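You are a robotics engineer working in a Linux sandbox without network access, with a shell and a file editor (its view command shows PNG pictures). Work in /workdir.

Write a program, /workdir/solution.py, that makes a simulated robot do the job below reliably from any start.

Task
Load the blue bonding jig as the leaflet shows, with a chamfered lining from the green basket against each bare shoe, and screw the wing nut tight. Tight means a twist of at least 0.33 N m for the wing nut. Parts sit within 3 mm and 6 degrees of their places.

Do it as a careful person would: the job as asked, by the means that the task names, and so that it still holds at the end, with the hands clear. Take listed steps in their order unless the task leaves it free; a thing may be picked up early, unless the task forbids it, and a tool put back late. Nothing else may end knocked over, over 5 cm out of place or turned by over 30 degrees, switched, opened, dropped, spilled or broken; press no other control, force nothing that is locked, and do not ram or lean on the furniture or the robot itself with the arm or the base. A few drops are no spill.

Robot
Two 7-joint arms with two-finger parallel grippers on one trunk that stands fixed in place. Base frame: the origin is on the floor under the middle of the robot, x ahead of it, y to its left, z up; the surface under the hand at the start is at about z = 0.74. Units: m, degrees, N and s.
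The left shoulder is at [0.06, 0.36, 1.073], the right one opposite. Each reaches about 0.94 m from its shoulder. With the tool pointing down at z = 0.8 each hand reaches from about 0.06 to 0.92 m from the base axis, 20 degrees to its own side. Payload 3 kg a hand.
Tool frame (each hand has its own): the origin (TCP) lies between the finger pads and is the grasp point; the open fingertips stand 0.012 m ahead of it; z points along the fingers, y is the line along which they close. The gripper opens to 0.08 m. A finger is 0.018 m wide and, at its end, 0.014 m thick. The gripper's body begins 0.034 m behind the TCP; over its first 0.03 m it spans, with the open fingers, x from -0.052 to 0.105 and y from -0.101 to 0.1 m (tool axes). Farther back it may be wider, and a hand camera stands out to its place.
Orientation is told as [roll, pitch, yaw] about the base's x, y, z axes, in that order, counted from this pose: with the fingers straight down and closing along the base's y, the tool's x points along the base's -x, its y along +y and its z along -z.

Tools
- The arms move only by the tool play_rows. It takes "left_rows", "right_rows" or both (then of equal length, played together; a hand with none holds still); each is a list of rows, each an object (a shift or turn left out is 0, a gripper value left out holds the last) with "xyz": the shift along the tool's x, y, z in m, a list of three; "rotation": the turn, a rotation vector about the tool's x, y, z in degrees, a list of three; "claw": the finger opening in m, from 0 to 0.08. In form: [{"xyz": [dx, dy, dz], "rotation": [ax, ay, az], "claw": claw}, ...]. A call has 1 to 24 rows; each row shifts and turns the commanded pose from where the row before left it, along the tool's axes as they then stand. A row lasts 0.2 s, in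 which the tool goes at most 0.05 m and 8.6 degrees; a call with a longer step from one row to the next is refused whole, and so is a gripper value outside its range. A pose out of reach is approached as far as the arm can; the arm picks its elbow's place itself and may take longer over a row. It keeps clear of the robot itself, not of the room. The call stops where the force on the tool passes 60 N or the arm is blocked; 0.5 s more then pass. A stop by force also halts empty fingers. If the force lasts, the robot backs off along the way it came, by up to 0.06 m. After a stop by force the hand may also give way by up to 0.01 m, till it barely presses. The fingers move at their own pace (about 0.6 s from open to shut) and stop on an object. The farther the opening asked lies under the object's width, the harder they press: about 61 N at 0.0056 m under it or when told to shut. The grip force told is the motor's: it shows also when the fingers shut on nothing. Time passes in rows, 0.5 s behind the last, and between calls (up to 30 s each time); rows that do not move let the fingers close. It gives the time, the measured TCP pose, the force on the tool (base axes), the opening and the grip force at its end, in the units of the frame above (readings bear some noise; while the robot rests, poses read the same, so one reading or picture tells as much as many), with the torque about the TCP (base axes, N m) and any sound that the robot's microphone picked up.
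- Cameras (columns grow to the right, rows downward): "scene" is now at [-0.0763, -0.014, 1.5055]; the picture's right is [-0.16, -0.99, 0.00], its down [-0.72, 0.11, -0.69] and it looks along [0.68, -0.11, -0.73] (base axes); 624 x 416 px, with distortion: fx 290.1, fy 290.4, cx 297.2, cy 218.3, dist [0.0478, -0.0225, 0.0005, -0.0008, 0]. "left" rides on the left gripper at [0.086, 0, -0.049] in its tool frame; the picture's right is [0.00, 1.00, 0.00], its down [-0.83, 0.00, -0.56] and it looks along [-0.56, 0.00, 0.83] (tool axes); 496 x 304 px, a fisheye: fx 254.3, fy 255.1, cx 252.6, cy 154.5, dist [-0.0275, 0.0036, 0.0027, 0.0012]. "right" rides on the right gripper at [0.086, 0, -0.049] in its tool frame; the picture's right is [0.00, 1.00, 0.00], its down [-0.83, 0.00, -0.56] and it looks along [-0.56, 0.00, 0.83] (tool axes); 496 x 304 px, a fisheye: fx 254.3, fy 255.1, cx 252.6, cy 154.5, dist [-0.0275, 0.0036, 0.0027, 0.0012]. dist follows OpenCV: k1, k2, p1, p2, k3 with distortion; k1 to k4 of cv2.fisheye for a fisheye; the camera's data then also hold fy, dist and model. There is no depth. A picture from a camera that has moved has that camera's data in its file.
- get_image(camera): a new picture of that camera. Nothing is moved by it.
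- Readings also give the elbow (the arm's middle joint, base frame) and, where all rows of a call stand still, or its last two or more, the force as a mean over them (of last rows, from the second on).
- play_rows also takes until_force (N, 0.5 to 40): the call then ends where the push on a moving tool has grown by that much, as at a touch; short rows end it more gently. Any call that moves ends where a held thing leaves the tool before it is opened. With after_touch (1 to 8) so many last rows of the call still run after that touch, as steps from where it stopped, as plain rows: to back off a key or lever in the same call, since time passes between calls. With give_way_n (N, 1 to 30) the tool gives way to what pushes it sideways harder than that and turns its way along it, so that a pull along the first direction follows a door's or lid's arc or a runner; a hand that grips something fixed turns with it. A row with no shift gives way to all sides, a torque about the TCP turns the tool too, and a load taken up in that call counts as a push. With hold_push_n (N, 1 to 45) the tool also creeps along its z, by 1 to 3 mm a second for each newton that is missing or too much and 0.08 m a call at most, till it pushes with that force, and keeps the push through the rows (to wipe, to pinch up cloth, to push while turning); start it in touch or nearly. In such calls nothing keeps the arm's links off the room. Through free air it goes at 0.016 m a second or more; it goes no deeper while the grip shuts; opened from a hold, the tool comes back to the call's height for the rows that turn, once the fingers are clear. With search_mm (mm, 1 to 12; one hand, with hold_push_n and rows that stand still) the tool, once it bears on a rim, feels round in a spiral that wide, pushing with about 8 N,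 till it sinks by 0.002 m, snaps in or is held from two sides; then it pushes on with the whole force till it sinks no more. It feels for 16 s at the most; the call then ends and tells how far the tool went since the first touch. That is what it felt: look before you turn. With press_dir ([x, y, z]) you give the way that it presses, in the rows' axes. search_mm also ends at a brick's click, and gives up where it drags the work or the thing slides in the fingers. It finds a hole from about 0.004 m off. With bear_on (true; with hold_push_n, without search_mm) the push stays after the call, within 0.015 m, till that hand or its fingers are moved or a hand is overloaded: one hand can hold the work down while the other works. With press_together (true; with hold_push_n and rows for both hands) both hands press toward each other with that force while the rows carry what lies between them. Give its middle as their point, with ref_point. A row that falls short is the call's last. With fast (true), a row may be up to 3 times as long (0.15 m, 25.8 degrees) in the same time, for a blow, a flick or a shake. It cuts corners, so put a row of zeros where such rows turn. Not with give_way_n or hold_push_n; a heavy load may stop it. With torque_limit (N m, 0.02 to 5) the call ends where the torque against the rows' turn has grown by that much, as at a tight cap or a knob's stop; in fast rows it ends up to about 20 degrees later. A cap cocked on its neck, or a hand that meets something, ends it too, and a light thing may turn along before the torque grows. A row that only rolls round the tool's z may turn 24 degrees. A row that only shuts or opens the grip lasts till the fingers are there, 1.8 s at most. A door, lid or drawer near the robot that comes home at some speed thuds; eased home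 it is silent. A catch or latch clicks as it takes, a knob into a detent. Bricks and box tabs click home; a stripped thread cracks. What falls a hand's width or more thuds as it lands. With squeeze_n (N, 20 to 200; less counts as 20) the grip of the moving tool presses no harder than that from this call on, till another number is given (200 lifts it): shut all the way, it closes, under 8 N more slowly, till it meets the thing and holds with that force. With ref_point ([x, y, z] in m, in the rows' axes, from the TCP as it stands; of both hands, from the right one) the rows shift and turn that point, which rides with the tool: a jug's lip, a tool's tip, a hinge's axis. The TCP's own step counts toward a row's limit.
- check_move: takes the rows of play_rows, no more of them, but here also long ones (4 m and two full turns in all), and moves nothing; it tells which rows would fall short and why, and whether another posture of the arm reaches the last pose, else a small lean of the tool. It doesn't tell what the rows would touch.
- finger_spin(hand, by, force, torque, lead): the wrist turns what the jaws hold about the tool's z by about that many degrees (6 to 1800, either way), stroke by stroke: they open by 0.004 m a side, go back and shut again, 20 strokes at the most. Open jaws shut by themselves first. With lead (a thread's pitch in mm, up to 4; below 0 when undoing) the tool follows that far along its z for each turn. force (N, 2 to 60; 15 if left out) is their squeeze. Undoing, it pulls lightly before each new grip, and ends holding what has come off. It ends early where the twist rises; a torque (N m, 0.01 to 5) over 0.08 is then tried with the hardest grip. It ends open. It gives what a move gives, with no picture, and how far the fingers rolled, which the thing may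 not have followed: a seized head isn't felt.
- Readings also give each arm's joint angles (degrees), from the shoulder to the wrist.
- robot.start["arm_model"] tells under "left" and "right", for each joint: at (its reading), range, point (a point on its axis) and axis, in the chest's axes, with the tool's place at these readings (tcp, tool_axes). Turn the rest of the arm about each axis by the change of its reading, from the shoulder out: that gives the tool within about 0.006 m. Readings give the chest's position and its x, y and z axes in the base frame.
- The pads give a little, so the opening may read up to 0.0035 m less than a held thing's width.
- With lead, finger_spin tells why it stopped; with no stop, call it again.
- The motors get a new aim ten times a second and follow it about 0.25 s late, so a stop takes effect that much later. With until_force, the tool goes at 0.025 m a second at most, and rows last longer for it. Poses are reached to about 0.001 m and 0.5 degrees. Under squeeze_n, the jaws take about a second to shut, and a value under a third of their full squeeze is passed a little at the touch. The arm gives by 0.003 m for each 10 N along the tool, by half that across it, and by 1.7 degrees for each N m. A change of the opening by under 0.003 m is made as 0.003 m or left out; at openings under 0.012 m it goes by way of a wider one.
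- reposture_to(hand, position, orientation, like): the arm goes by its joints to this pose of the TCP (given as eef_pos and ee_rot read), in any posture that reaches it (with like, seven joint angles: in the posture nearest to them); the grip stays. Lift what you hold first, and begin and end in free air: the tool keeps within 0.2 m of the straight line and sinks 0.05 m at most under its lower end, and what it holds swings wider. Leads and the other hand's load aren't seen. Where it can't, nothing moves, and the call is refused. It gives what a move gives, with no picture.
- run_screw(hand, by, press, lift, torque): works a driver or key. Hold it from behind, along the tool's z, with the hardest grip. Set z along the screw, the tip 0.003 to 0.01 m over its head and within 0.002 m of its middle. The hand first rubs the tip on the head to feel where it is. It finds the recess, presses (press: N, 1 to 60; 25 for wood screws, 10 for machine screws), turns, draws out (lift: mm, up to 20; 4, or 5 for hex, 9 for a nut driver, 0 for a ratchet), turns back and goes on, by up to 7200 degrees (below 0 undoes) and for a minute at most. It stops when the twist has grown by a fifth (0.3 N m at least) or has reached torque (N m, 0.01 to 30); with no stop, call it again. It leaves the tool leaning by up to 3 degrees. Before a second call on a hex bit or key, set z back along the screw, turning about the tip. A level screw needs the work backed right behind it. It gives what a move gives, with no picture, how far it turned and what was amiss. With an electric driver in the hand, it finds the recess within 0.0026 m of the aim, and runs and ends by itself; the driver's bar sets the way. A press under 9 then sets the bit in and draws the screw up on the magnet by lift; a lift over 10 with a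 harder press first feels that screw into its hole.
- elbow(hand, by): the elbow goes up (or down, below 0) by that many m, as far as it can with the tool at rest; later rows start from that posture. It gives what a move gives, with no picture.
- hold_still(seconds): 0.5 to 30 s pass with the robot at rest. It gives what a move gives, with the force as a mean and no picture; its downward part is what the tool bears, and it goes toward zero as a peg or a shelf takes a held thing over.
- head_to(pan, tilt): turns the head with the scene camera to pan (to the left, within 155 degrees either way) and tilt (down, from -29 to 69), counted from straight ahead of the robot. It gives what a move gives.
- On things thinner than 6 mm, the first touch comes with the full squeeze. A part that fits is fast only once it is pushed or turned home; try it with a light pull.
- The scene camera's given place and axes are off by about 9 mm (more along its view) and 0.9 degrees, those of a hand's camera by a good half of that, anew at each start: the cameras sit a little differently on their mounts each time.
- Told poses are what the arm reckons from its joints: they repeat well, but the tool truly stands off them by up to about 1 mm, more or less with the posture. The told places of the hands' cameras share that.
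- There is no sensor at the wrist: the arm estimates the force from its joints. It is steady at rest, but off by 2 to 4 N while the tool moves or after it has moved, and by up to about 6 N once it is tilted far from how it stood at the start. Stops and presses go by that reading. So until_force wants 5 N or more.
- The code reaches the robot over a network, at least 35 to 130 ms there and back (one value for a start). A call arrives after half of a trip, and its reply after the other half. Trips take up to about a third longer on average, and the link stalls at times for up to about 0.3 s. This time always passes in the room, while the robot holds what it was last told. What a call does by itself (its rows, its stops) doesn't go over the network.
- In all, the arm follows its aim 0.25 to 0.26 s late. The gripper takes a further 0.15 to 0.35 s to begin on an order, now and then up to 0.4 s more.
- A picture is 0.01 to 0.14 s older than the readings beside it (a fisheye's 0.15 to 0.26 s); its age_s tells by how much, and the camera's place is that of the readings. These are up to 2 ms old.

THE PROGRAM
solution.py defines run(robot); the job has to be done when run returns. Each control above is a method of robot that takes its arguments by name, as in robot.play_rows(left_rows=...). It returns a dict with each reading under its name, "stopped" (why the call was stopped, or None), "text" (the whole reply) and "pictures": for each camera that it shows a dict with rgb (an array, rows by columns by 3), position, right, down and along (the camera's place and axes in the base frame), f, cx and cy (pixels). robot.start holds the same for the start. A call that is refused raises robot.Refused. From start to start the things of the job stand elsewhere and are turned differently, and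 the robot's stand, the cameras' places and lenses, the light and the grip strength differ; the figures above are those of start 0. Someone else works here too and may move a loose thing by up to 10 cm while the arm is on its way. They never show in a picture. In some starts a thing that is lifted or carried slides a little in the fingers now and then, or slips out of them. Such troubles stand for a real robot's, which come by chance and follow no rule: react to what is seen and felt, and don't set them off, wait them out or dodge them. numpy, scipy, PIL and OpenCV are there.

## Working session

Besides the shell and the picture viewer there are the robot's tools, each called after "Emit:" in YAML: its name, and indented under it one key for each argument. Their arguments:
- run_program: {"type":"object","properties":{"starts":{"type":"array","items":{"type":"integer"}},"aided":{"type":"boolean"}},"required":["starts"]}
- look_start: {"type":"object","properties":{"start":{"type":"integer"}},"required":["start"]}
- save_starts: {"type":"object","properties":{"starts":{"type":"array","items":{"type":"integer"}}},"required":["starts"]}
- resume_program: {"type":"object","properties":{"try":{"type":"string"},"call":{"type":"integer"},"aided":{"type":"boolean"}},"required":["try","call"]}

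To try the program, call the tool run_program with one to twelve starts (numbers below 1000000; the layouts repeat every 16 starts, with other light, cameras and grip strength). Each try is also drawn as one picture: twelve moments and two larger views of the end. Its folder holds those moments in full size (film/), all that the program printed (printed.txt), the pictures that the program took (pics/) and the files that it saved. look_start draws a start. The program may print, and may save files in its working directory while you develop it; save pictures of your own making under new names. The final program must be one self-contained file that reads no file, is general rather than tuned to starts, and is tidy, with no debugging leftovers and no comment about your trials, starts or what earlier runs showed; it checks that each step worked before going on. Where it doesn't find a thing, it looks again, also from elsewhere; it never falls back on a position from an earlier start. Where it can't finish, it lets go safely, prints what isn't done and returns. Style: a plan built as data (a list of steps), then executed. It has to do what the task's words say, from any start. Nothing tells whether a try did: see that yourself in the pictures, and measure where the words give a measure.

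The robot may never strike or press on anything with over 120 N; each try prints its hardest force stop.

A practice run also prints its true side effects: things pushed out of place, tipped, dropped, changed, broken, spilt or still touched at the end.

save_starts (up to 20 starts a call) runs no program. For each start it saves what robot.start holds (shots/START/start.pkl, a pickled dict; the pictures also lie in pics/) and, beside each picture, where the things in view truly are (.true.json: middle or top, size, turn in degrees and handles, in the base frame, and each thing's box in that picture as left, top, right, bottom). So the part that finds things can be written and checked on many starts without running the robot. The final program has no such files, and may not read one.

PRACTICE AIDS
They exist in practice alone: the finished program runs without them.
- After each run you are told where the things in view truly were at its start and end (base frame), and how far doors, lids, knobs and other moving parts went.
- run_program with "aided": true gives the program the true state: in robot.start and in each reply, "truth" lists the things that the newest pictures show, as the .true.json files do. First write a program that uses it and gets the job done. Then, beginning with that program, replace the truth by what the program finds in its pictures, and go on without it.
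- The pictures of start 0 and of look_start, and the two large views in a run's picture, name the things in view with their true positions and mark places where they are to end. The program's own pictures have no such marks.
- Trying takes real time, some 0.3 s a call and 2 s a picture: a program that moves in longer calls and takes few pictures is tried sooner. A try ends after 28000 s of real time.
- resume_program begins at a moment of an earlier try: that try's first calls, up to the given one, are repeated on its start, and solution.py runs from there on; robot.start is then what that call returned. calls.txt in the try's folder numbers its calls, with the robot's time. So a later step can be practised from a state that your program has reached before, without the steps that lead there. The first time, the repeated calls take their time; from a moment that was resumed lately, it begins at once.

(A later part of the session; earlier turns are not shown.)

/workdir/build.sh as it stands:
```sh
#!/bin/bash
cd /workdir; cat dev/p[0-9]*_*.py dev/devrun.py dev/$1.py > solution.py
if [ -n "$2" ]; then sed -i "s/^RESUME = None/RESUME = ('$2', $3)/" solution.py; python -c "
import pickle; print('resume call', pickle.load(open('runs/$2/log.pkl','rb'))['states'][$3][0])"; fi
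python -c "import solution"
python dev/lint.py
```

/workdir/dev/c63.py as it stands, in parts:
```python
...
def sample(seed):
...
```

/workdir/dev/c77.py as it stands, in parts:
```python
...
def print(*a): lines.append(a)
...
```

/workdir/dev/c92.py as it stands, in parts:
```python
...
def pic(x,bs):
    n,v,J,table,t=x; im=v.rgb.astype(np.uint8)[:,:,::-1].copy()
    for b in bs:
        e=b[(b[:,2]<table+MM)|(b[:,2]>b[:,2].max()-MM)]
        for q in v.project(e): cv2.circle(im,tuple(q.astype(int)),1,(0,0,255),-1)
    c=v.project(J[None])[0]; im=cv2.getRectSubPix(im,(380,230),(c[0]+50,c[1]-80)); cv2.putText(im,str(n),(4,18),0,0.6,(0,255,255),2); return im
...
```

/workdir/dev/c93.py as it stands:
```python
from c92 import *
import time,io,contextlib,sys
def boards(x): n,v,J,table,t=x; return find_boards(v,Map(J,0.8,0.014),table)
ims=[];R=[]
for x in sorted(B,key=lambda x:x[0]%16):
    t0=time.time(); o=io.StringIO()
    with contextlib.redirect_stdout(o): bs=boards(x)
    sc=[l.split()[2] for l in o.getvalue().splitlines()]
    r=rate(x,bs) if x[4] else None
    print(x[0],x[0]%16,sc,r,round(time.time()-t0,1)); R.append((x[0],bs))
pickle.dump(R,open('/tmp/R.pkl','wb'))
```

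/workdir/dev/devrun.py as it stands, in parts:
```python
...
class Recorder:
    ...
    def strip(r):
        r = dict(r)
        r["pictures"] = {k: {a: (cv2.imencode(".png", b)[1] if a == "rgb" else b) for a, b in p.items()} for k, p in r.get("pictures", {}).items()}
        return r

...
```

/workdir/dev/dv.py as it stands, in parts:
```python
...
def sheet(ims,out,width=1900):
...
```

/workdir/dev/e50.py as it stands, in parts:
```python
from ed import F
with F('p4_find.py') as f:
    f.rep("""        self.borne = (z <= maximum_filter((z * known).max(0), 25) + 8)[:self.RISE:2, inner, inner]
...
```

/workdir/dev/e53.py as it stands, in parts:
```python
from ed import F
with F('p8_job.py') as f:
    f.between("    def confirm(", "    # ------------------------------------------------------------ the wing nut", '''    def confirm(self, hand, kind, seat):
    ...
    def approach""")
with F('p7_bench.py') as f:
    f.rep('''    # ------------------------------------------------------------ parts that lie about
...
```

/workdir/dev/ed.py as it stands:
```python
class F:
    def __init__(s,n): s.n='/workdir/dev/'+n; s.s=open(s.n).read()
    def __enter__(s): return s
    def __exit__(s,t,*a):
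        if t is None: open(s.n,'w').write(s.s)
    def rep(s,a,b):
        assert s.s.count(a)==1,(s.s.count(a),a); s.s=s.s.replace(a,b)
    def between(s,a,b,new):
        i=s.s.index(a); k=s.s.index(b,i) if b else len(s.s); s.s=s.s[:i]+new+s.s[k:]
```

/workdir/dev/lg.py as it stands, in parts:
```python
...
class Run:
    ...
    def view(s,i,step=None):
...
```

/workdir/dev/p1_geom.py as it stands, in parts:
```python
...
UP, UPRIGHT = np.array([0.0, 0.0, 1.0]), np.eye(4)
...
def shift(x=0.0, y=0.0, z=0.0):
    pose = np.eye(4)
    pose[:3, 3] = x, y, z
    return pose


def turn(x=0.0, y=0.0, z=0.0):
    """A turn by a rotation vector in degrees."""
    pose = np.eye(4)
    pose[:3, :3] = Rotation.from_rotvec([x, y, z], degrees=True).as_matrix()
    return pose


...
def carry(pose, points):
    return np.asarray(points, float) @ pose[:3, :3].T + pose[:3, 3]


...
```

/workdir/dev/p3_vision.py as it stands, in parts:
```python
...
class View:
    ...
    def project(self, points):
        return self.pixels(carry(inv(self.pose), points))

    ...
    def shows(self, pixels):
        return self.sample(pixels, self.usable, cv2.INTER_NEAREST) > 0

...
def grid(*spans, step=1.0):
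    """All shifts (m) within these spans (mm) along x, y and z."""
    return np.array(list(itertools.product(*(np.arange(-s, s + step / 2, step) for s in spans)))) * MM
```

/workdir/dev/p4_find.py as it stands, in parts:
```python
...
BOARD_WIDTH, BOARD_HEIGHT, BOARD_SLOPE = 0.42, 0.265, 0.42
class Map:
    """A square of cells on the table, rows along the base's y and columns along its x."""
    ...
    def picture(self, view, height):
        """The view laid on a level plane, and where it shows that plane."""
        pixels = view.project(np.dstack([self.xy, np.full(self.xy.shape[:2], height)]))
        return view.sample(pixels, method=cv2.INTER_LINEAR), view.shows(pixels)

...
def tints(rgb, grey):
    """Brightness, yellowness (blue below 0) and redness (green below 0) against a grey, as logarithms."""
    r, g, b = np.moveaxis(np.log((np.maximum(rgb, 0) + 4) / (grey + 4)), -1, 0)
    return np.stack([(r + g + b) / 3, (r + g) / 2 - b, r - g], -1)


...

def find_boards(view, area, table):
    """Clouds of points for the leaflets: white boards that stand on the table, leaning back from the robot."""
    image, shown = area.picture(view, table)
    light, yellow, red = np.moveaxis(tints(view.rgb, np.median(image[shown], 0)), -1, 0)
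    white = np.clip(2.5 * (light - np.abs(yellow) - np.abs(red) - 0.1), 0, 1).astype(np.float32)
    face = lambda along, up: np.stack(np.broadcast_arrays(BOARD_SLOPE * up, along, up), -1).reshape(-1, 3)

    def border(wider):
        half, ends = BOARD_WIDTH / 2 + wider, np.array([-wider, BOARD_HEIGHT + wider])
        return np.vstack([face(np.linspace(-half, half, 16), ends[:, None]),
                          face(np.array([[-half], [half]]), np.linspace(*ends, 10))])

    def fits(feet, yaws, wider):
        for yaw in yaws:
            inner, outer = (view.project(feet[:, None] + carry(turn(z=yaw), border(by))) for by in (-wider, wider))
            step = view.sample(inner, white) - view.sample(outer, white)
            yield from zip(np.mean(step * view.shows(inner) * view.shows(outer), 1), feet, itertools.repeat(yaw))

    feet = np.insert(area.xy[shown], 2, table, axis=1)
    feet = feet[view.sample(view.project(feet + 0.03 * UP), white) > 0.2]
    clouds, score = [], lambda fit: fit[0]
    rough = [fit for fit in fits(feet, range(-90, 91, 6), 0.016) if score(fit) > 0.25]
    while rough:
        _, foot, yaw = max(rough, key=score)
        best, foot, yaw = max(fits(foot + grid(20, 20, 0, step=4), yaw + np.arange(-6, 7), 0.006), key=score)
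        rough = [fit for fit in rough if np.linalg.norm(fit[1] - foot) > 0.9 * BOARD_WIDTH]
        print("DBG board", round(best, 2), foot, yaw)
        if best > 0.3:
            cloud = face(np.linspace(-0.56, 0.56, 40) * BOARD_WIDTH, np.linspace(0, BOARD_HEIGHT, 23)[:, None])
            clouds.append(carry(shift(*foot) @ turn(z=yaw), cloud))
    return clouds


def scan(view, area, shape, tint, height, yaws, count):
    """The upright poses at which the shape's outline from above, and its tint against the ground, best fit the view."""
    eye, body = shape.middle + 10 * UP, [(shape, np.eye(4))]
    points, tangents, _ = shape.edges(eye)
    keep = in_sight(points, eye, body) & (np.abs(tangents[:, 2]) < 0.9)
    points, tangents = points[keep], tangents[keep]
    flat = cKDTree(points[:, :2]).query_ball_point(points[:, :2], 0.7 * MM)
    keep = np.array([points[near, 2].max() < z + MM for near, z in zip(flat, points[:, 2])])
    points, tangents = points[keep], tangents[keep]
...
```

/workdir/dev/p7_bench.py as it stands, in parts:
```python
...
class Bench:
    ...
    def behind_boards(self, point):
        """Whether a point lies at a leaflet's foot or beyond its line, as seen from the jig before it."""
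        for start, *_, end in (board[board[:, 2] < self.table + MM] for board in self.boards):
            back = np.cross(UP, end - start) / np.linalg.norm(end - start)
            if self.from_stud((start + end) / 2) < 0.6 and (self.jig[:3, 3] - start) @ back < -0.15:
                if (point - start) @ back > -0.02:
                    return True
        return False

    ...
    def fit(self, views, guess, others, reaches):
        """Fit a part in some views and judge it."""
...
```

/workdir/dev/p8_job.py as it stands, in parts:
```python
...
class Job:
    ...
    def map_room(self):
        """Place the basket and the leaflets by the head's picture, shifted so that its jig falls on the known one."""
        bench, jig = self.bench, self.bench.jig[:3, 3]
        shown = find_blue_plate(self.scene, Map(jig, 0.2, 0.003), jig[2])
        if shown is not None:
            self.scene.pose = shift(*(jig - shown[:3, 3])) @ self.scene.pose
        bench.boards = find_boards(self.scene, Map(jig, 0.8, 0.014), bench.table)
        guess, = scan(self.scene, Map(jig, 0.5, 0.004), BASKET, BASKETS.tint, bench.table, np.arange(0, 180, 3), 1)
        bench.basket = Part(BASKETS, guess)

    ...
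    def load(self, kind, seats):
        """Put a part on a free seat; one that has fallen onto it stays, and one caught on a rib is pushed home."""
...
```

```bash
cd /workdir/dev; export OMP_NUM_THREADS=1 OPENBLAS_NUM_THREADS=1; python - <<'E'
from ed import F
with F('p4_find.py') as f:
    f.between('def find_boards(', 'def scan(', '''def find_boards(view, area, table):
    """Clouds of points for the leaflets: white boards that stand on the table, leaning back from the robot."""
    image, shown = area.picture(view, table)
    light, yellow, red = np.moveaxis(tints(view.rgb, np.median(image[shown], 0)), -1, 0)
    white = np.clip(2.5 * (light - np.abs(yellow) - np.abs(red) - 0.1), 0, 1).astype(np.float32)
    face = lambda along, up: np.stack(np.broadcast_arrays(BOARD_SLOPE * up, -along, up), -1).reshape(-1, 3)

    def border(wider):
        """Points along the foot, the top and both sides."""
        half, ends = BOARD_WIDTH / 2 + wider, np.array([-wider, BOARD_HEIGHT + wider])
        return np.vstack([face(np.linspace(-half, half, 14), ends[:, None]),
                          face(np.array([[-half], [half]]), np.linspace(*ends, 14))])

    def fits(feet, yaws, wider, score):
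        for yaw in yaws:
            inner, outer = (view.project(feet[:, None] + carry(turn(z=yaw), border(by))) for by in (-wider, wider))
            steps = (view.sample(inner, white) - view.sample(outer, white)) * view.shows(inner) * view.shows(outer)
            yield from zip(score(steps.reshape(-1, 4, 14).mean(2)), itertools.repeat(yaw), feet.tolist())

    feet, clouds = np.insert(area.xy[shown], 2, table, axis=1), []
    feet = feet[view.sample(view.project(feet + 0.03 * UP), white) > 0.2]
    but_the_best = lambda sides: np.sort(sides)[:, :3].mean(1)
    rough = [fit for fit in fits(feet, range(-90, 91, 6), 0.016, but_the_best) if fit[0] > 0.1] if len(feet) else []
    while rough:
        _, yaw, foot = max(rough)
        print("DBG board", round(max(rough)[0], 2), foot, yaw)
        _, yaw, foot = max(fits(foot + grid(40, 40, 0, step=4), yaw + np.arange(-9, 10), 0.006,
                                lambda sides: sides @ [3, 0, 1, 1]))
        rough = [fit for fit in rough if np.linalg.norm(np.subtract(fit[2], foot)) > 0.9 * BOARD_WIDTH]
        cloud = face(np.linspace(-0.56, 0.56, 40) * BOARD_WIDTH, np.linspace(0, BOARD_HEIGHT, 23)[:, None])
        clouds.append(carry(shift(*foot) @ turn(z=yaw), cloud))
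    return clouds


''')
E
cd ..; ./build.sh t3; cd dev; python c93.py | tr -d "'" | paste - - 
```

```text
unused {'WING'}
112 0 [0.85, 0.65, 0.29, 0.12, 0.11] [(-93, -93, -234, 237)] 1.1	64 0 [0.8, 0.62, 0.34, 0.13, 0.12] [(-108, -101, -241, 230)] 1.1
48 0 [0.75, 0.63, 0.32, 0.15, 0.13, 0.13, 0.1] [(-93, -100, -232, 238)] 1.2	32 0 [0.76, 0.66, 0.23, 0.15, 0.11] [(-97, -111, -230, 240)] 1.0
81 1 [0.74, 0.64, 0.15, 0.11, 0.11] [(-94, -101, -248, 223)] 1.0	65 1 [0.66, 0.58, 0.21, 0.13] [(-103, -103, -249, 221)] 1.0
49 1 [0.76, 0.73, 0.13, 0.13, 0.11] [(-101, -94, -241, 229)] 0.9	33 1 [0.55, 0.25, 0.15, 0.14] [(-94, -94, -245, 225)] 1.0
17 1 [0.69, 0.69, 0.13, 0.12, 0.12] [(-104, -97, -246, 225)] 1.0	114 2 [0.92, 0.8, 0.34, 0.22, 0.14, 0.13] [(-84, -105, -232, 237)] 1.4
82 2 [0.81, 0.8, 0.2, 0.18, 0.18, 0.15, 0.15, 0.11, 0.1] [(-93, -93, -235, 235)] 1.5	66 2 [0.78, 0.77, 0.32, 0.21, 0.13, 0.13] [(-97, -90, -237, 234)] 1.3
50 2 [0.84, 0.77, 0.32, 0.24, 0.24, 0.14] [(-92, -92, -239, 231)] 1.4	2 2 [0.87, 0.82, 0.31, 0.25, 0.13, 0.11] [(-92, -99, -229, 241)] 1.3
34 2 [0.89, 0.84, 0.33, 0.18, 0.13, 0.1] [(-87, -101, -229, 242)] 1.3	18 2 [0.87, 0.85, 0.25, 0.15, 0.13] [(-82, -103, -230, 239)] 1.3
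83 3 [0.76, 0.75, 0.21, 0.13, 0.11] [(-81, -102, -233, 236)] 1.1	67 3 [0.6, 0.54, 0.31, 0.23, 0.13, 0.1] [(-85, -92, -240, 230)] 1.2
51 3 [0.84, 0.8, 0.33, 0.17, 0.14, 0.12, 0.12] [(-94, -108, -224, 246)] 1.4	35 3 [0.84, 0.8, 0.3, 0.26, 0.11, 0.11, 0.1] [(-89, -96, -234, 236)] 1.4
3 3 [0.75, 0.75, 0.23, 0.16, 0.15, 0.15] [(-87, -87, -234, 237)] 1.3	19 3 [0.94, 0.72, 0.29, 0.24, 0.16, 0.13] [(-95, -95, -237, 233)] 1.5
84 4 [0.85, 0.77, 0.21, 0.12] [(-94, -94, -232, 239)] 1.0	68 4 [0.85, 0.77, 0.28, 0.24, 0.11] [(-94, -94, -234, 237)] 1.3
52 4 [0.83, 0.62, 0.37, 0.29, 0.16, 0.15, 0.1] [(-100, -107, -229, 242)] 1.6	36 4 [0.84, 0.77, 0.25, 0.16, 0.13, 0.11, 0.11] [(-90, -97, -232, 238)] 1.3
4 4 [0.8, 0.65, 0.29, 0.28, 0.1, 0.1, 0.1] [(-83, -90, -228, 242)] 1.4	20 4 [1.0, 0.85, 0.26, 0.2, 0.16, 0.12, 0.1] [(-101, -94, -235, 236)] 1.3
101 5 [0.81, 0.71, 0.37, 0.25, 0.18, 0.15, 0.13, 0.13] None 1.5	85 5 [0.86, 0.75, 0.33, 0.25, 0.17, 0.13, 0.1] None 1.4
69 5 [0.83, 0.71, 0.26, 0.21, 0.13, 0.11] None 1.3	53 5 [0.83, 0.71, 0.25, 0.24, 0.21, 0.14, 0.13, 0.13] None 1.6
5 5 [0.83, 0.7, 0.28, 0.17, 0.16, 0.11] None 1.3	37 5 [0.89, 0.88, 0.15, 0.14, 0.13, 0.12] None 1.3
21 5 [0.79, 0.51, 0.25, 0.2, 0.15, 0.14] None 1.4	118 6 [0.92, 0.71, 0.12] [(-97, -104, -233, 237)] 0.9
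86 6 [0.82, 0.71, 0.35, 0.22, 0.14] [(-101, -101, -238, 233)] 1.2	70 6 [0.86, 0.75, 0.15, 0.14, 0.12, 0.11] [(-87, -94, -231, 239)] 1.2
54 6 [0.8, 0.69, 0.26, 0.14, 0.13] [(-95, -95, -238, 232)] 1.1	38 6 [0.83, 0.7, 0.15, 0.14] [(-100, -93, -235, 236)] 0.9
22 6 [0.86, 0.71, 0.1] [(-95, -95, -231, 239)] 0.9	119 7 [0.74, 0.72, 0.35, 0.19, 0.14, 0.1] [(-101, -94, -235, 235)] 1.1
87 7 [0.75, 0.64, 0.21, 0.13, 0.11, 0.1] [(-92, -85, -239, 231)] 1.0	71 7 [0.79, 0.77, 0.25, 0.17, 0.15, 0.13, 0.12] [(-105, -98, -239, 231)] 1.3
55 7 [0.69, 0.67, 0.13, 0.12, 0.11] [(-99, -92, -235, 235)] 0.9	39 7 [0.79, 0.62, 0.26, 0.14, 0.12] [(-101, -88, -242, 229)] 1.0
23 7 [0.76, 0.67, 0.3, 0.15, 0.13] [(-106, -99, -241, 230)] 1.0	7 7 [0.64, 0.45, 0.33, 0.22, 0.14, 0.12] [(-86, -86, -243, 228)] 1.1
104 8 [0.76, 0.59, 0.29, 0.18, 0.12, 0.1] [(-115, -94, -246, 224)] 1.1	88 8 [0.76, 0.58, 0.29, 0.21, 0.14, 0.11] [(-108, -94, -237, 233)] 1.2
72 8 [0.75, 0.51, 0.19, 0.18, 0.16] [(-101, -94, -240, 230)] 0.9	56 8 [0.64, 0.53, 0.28, 0.13, 0.13, 0.12] [(-101, -87, -243, 228)] 1.2
40 8 [0.71, 0.68, 0.14, 0.11, 0.11, 0.1] [(-101, -94, -240, 230)] 1.2	24 8 [0.88, 0.65, 0.22, 0.19, 0.12] [(-107, -100, -227, 243)] 1.1
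105 9 [0.43, 0.36, 0.12, 0.11] None 1.0	89 9 [0.86, 0.62, 0.34, 0.29, 0.22, 0.13] None 1.5
73 9 [0.66, 0.44, 0.22, 0.21, 0.15, 0.12] None 1.3	57 9 [0.82, 0.6, 0.28, 0.21, 0.12] None 1.2
41 9 [0.89, 0.67, 0.26, 0.14, 0.11, 0.11] None 1.3	9 9 [0.84, 0.68, 0.27, 0.13, 0.1, 0.1] None 1.2
25 9 [0.84, 0.64, 0.31, 0.14, 0.13] None 1.3	106 10 [0.85, 0.64, 0.32, 0.12] None 0.9
90 10 [0.77, 0.67, 0.38, 0.16, 0.15, 0.11] None 1.3	74 10 [0.79, 0.71, 0.14, 0.1] None 0.9
58 10 [0.87, 0.74, 0.1] None 0.8	42 10 [0.83, 0.63, 0.2, 0.19, 0.15, 0.13, 0.12] None 1.3
26 10 [0.87, 0.64, 0.3, 0.11, 0.1] None 1.1	107 11 [0.69, 0.41, 0.32, 0.23, 0.11, 0.11, 0.11, 0.1] None 1.3
91 11 [0.91, 0.56, 0.26] None 0.8	75 11 [0.72, 0.72, 0.27, 0.19] None 1.1
59 11 [0.82, 0.74, 0.31, 0.13, 0.11] None 1.0	43 11 [0.85, 0.77, 0.21, 0.19] None 1.0
27 11 [0.91, 0.78, 0.26, 0.13, 0.12] None 1.0	108 12 [0.73, 0.47, 0.31, 0.21, 0.17] None 1.2
76 12 [0.73, 0.51, 0.33, 0.14, 0.14, 0.11] None 1.2	60 12 [0.77, 0.59, 0.27, 0.17, 0.14, 0.13] None 1.2
44 12 [0.78, 0.69, 0.16, 0.13, 0.12] None 1.2	12 12 [0.79, 0.61, 0.28, 0.15, 0.12, 0.11] None 1.2
28 12 [0.83, 0.79, 0.25, 0.15] None 1.0	109 13 [0.88, 0.68, 0.24, 0.15, 0.13, 0.12] None 1.1
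77 13 [0.75, 0.66, 0.32, 0.12, 0.12, 0.1] None 1.1	61 13 [0.86, 0.63, 0.36, 0.14, 0.13] None 1.2
45 13 [0.85, 0.76, 0.32, 0.16, 0.12] None 1.3	13 13 [0.8, 0.72, 0.38, 0.12] None 1.0
29 13 [0.8, 0.74, 0.25, 0.13, 0.13, 0.1] None 1.1	110 14 [0.82, 0.77, 0.28, 0.21, 0.15, 0.15, 0.1] [(-99, -92, -232, 238)] 1.3
62 14 [0.82, 0.8, 0.19, 0.16, 0.16, 0.12] [(-103, -96, -232, 239)] 1.2	46 14 [0.87, 0.8, 0.24, 0.13, 0.13] [(-88, -95, -229, 241)] 1.2
30 14 [0.74, 0.67, 0.22, 0.15, 0.14, 0.14] [(-95, -95, -231, 239)] 1.3	111 15 [0.86, 0.67, 0.15, 0.15, 0.14, 0.14, 0.13] [(-92, -85, -234, 236), (391, 101, 214, -157)] 1.3
63 15 [0.75, 0.52, 0.3, 0.2, 0.17, 0.13, 0.13] [(-83, -83, -244, 226)] 1.3	47 15 [0.77, 0.58, 0.29, 0.18, 0.15] [(-94, -87, -238, 233)] 1.1
31 15 [0.76, 0.5, 0.14, 0.13, 0.12] [(-86, -86, -241, 230)] 1.1	
```

```bash
cd /workdir/dev; export OMP_NUM_THREADS=1 OPENBLAS_NUM_THREADS=1; python - <<'E'
from ed import F
with F('p4_find.py') as f:
    f.between('    feet, clouds = np.insert', 'def scan(', '''    feet, clouds = np.insert(area.xy[shown], 2, table, axis=1), []
    feet = feet[np.argsort(view.sample(view.project(feet + 0.03 * UP), white))[-2000:]]
    rough = list(fits(feet, range(-90, 91, 6), 0.016, lambda sides: np.sort(sides)[:, :3].mean(1)))
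    least = max(0.55 * max(rough)[0], 0.3)
    while rough and max(rough)[0] > least:
        _, yaw, foot = max(rough)
        _, yaw, foot = max(fits(foot + grid(40, 40, 0, step=4), yaw + np.arange(-9, 10), 0.006,
                                lambda sides: sides @ [3, 0, 1, 1]))
        print("DBG board", round(max(rough)[0], 2), np.round(foot, 3), yaw)
        rough = [fit for fit in rough if fit[0] > least and np.linalg.norm(np.subtract(fit[2], foot)) > 0.38]
        cloud = face(np.linspace(-0.56, 0.56, 40) * BOARD_WIDTH, np.linspace(0, BOARD_HEIGHT, 23)[:, None])
        clouds.append(carry(shift(*foot) @ turn(z=yaw), cloud))
    return clouds


''')
with F('p7_bench.py') as f:
    f.rep('@ back > -0.02:', '@ back > -0.005:')
    f.rep('''"""Whether a point lies at a leaflet's foot or beyond its line, as seen from the jig before it."""''','''"""Whether a point lies beyond the line of a leaflet's foot, as seen from the jig before it."""''')
E
cd ..; ./build.sh t3; cd dev; python c93.py | tr -d "'" | awk '{print $1,$3,$4,$5,$6}' | paste - - - - ; cat > c94.py <<'E'
from c92 import *
R=dict(pickle.load(open('/tmp/R.pkl','rb')))
ims=[pic(x,R[x[0]]) for x in B if x[0] in (17,33,67,105,107,101,90,76,61,7,72,111)]
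sheet([cv2.resize(i,None,fx=1.2,fy=1.2) for i in ims[:12]],'/workdir/v/a.png')
E
python c94.py
```

```text
unused {'WING'}
112 [0.85, 0.65] [(-93, -93,	64 [0.8, 0.62] [(-108, -101,	48 [0.75, 0.63] [(-93, -100,	32 [0.76, 0.66] [(-97, -111,
81 [0.74, 0.64] [(-94, -101,	65 [0.66, 0.58] [(-103, -103,	49 [0.76, 0.73] [(-101, -94,	33 [0.55] [(-94, -94, -245,
17 [0.69, 0.69] [(-104, -97,	114 [0.81, 0.69] [(-95, -102,	82 [0.81, 0.8] [(-93, -93,	66 [0.78, 0.67] [(-97, -90,
50 [0.84, 0.77] [(-92, -92,	2 [0.87, 0.58] [(-92, -99,	34 [0.89, 0.84] [(-87, -101,	18 [0.87, 0.85] [(-82, -103,
83 [0.76, 0.75] [(-81, -102,	67 [0.6] [(-85, -92, -240,	51 [0.84, 0.8] [(-94, -108,	35 [0.84, 0.8] [(-89, -96,
3 [0.75, 0.75] [(-87, -87,	19 [0.94, 0.72] [(-95, -95,	84 [0.85, 0.77] [(-94, -94,	68 [0.85, 0.77] [(-94, -94,
52 [0.83, 0.62] [(-100, -107,	36 [0.84, 0.77] [(-90, -97,	4 [0.8, 0.65] [(-83, -90,	20 [1.0, 0.85] [(-101, -94,
101 [0.81, 0.71] None 0.7	85 [0.86, 0.75] None 0.8	69 [0.83, 0.71] None 0.6	53 [0.83, 0.71] None 0.6
5 [0.83, 0.7] None 0.7	37 [0.89, 0.88] None 0.7	21 [0.79, 0.51] None 0.7	118 [0.92, 0.71] [(-97, -104,
86 [0.82, 0.71] [(-101, -101,	70 [0.86, 0.75] [(-87, -94,	54 [0.8, 0.69] [(-95, -95,	38 [0.83, 0.7] [(-100, -93,
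22 [0.86, 0.71] [(-95, -95,	119 [0.74, 0.72] [(-101, -94,	87 [0.75, 0.64] [(-92, -85,	71 [0.79, 0.77] [(-105, -98,
55 [0.69, 0.67] [(-99, -92,	39 [0.79, 0.62] [(-101, -88,	23 [0.76, 0.67] [(-106, -99,	7 [0.64, 0.45] [(-86, -86,
104 [0.76, 0.59] [(-115, -94,	88 [0.76, 0.58] [(-108, -94,	72 [0.75, 0.45] [(-101, -94,	56 [0.64, 0.53] [(-101, -87,
40 [0.71, 0.68] [(-101, -94,	24 [0.88, 0.65] [(-107, -100,	105 [0.43, 0.36] None 0.7	89 [0.86, 0.62] None 0.7
73 [0.66, 0.44] None 0.7	57 [0.82, 0.6] None 0.7	41 [0.89, 0.67] None 0.7	9 [0.84, 0.68] None 0.6
25 [0.84, 0.64] None 0.7	106 [0.85, 0.64] None 0.7	90 [0.77, 0.67] None 0.7	74 [0.79, 0.71] None 0.7
58 [0.87, 0.74] None 0.7	42 [0.83, 0.63] None 0.7	26 [0.83, 0.64] None 0.7	107 [0.69, 0.41] None 0.7
91 [0.91, 0.56] None 0.7	75 [0.72, 0.72] None 0.7	59 [0.82, 0.74] None 0.7	43 [0.85, 0.77] None 0.7
27 [0.91, 0.78] None 0.6	108 [0.73, 0.47] None 0.7	76 [0.73, 0.5] None 0.6	60 [0.77, 0.59] None 0.7
44 [0.78, 0.69] None 0.7	12 [0.79, 0.61] None 0.6	28 [0.83, 0.79] None 0.7	109 [0.88, 0.68] None 0.7
77 [0.75, 0.66] None 0.7	61 [0.86, 0.63] None 0.7	45 [0.85, 0.76] None 0.7	13 [0.8, 0.72] None 0.6
29 [0.8, 0.74] None 0.7	110 [0.82, 0.77] [(-99, -92,	62 [0.82, 0.8] [(-103, -96,	46 [0.87, 0.8] [(-88, -95,
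30 [0.74, 0.67] [(-95, -95,	111 [0.86, 0.67] [(-92, -85,	63 [0.75, 0.52] [(-83, -83,	47 [0.77, 0.58] [(-94, -87,
31 [0.76, 0.5] [(-86, -86,			
```

View /workdir/v/a.png

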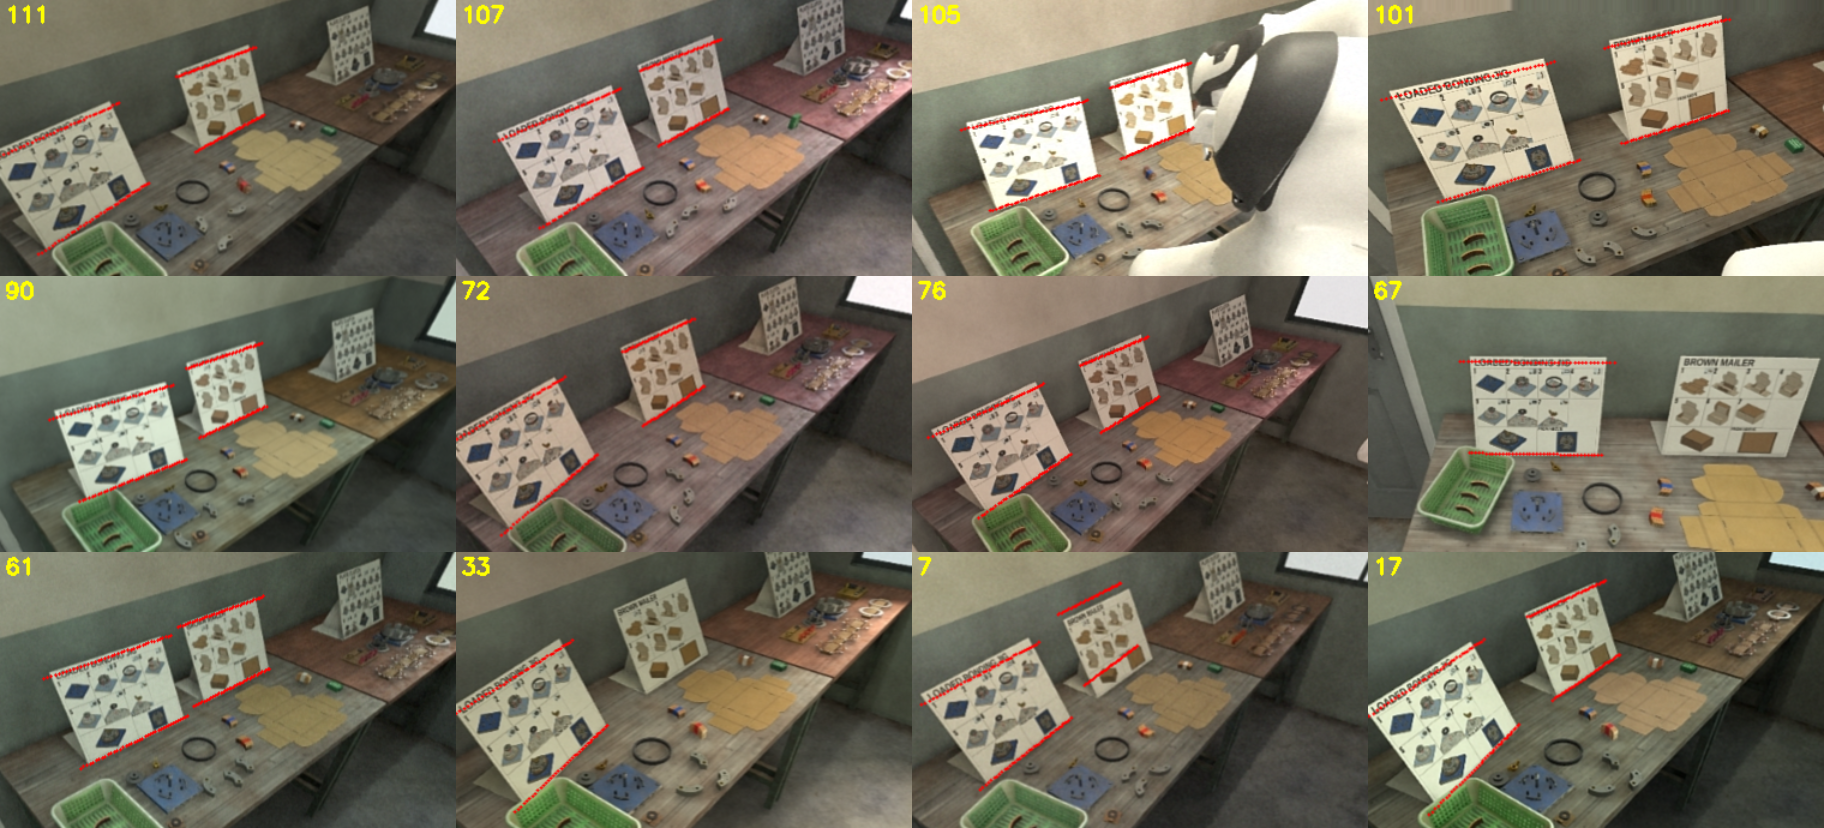

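```bash
cd /workdir/dev; export OMP_NUM_THREADS=1 OPENBLAS_NUM_THREADS=1; python - <<'E'
from ed import F
with F('p4_find.py') as f:
    f.rep('''    feet = feet[np.argsort(view.sample(view.project(feet + 0.03 * UP), white))[-2000:]]
''','')
    f.rep('''        cloud = face(np.linspace(-0.56, 0.56, 40) * BOARD_WIDTH, np.linspace(0, BOARD_HEIGHT, 23)[:, None])
''','''        cloud = face(np.linspace(-0.56, 0.56, 40) * BOARD_WIDTH, np.linspace(0, 1.06, 24)[:, None] * BOARD_HEIGHT)
''')
with F('p8_job.py') as f:
    f.rep('Map(jig, 0.8, 0.014)','Map(jig, 0.8, 0.016)')
with F('c93.py') as f:
    f.rep('0.014','0.016')
E
cd ..; ./build.sh t3; cd dev; python c93.py | tr -d "'" > /tmp/o.txt; python - <<'E'
import re,ast,numpy as np
F=[];N=[]
for l in open('/tmp/o.txt'):
    m=re.match(r'(\d+) \d+ (\[.*?\]) (.*) ([\d.]+)$',l.strip()); sc=ast.literal_eval(m[2]); r=ast.literal_eval(m[3]); N.append(len(sc))
    if len(sc)!=2: print(l.strip())
    if r is not None: assert len(r)==1; F.append(r[0])
F=np.array(F); print(F.min(0),F.mean(0),F.max(0),m[4])
E
awk 'length>120 && !/DBG/' p*_*.py
```

```text
unused {'WING'}
33 1 [0.47] [(-94, -94, -245, 225)] 2.6
105 9 [0.38] None 2.5
107 11 [0.73] None 2.5
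[-113 -109 -248  222] [ -95.14545455  -94.78181818 -236.30909091  233.94545455] [ -80  -83 -224  246] 2.4
```

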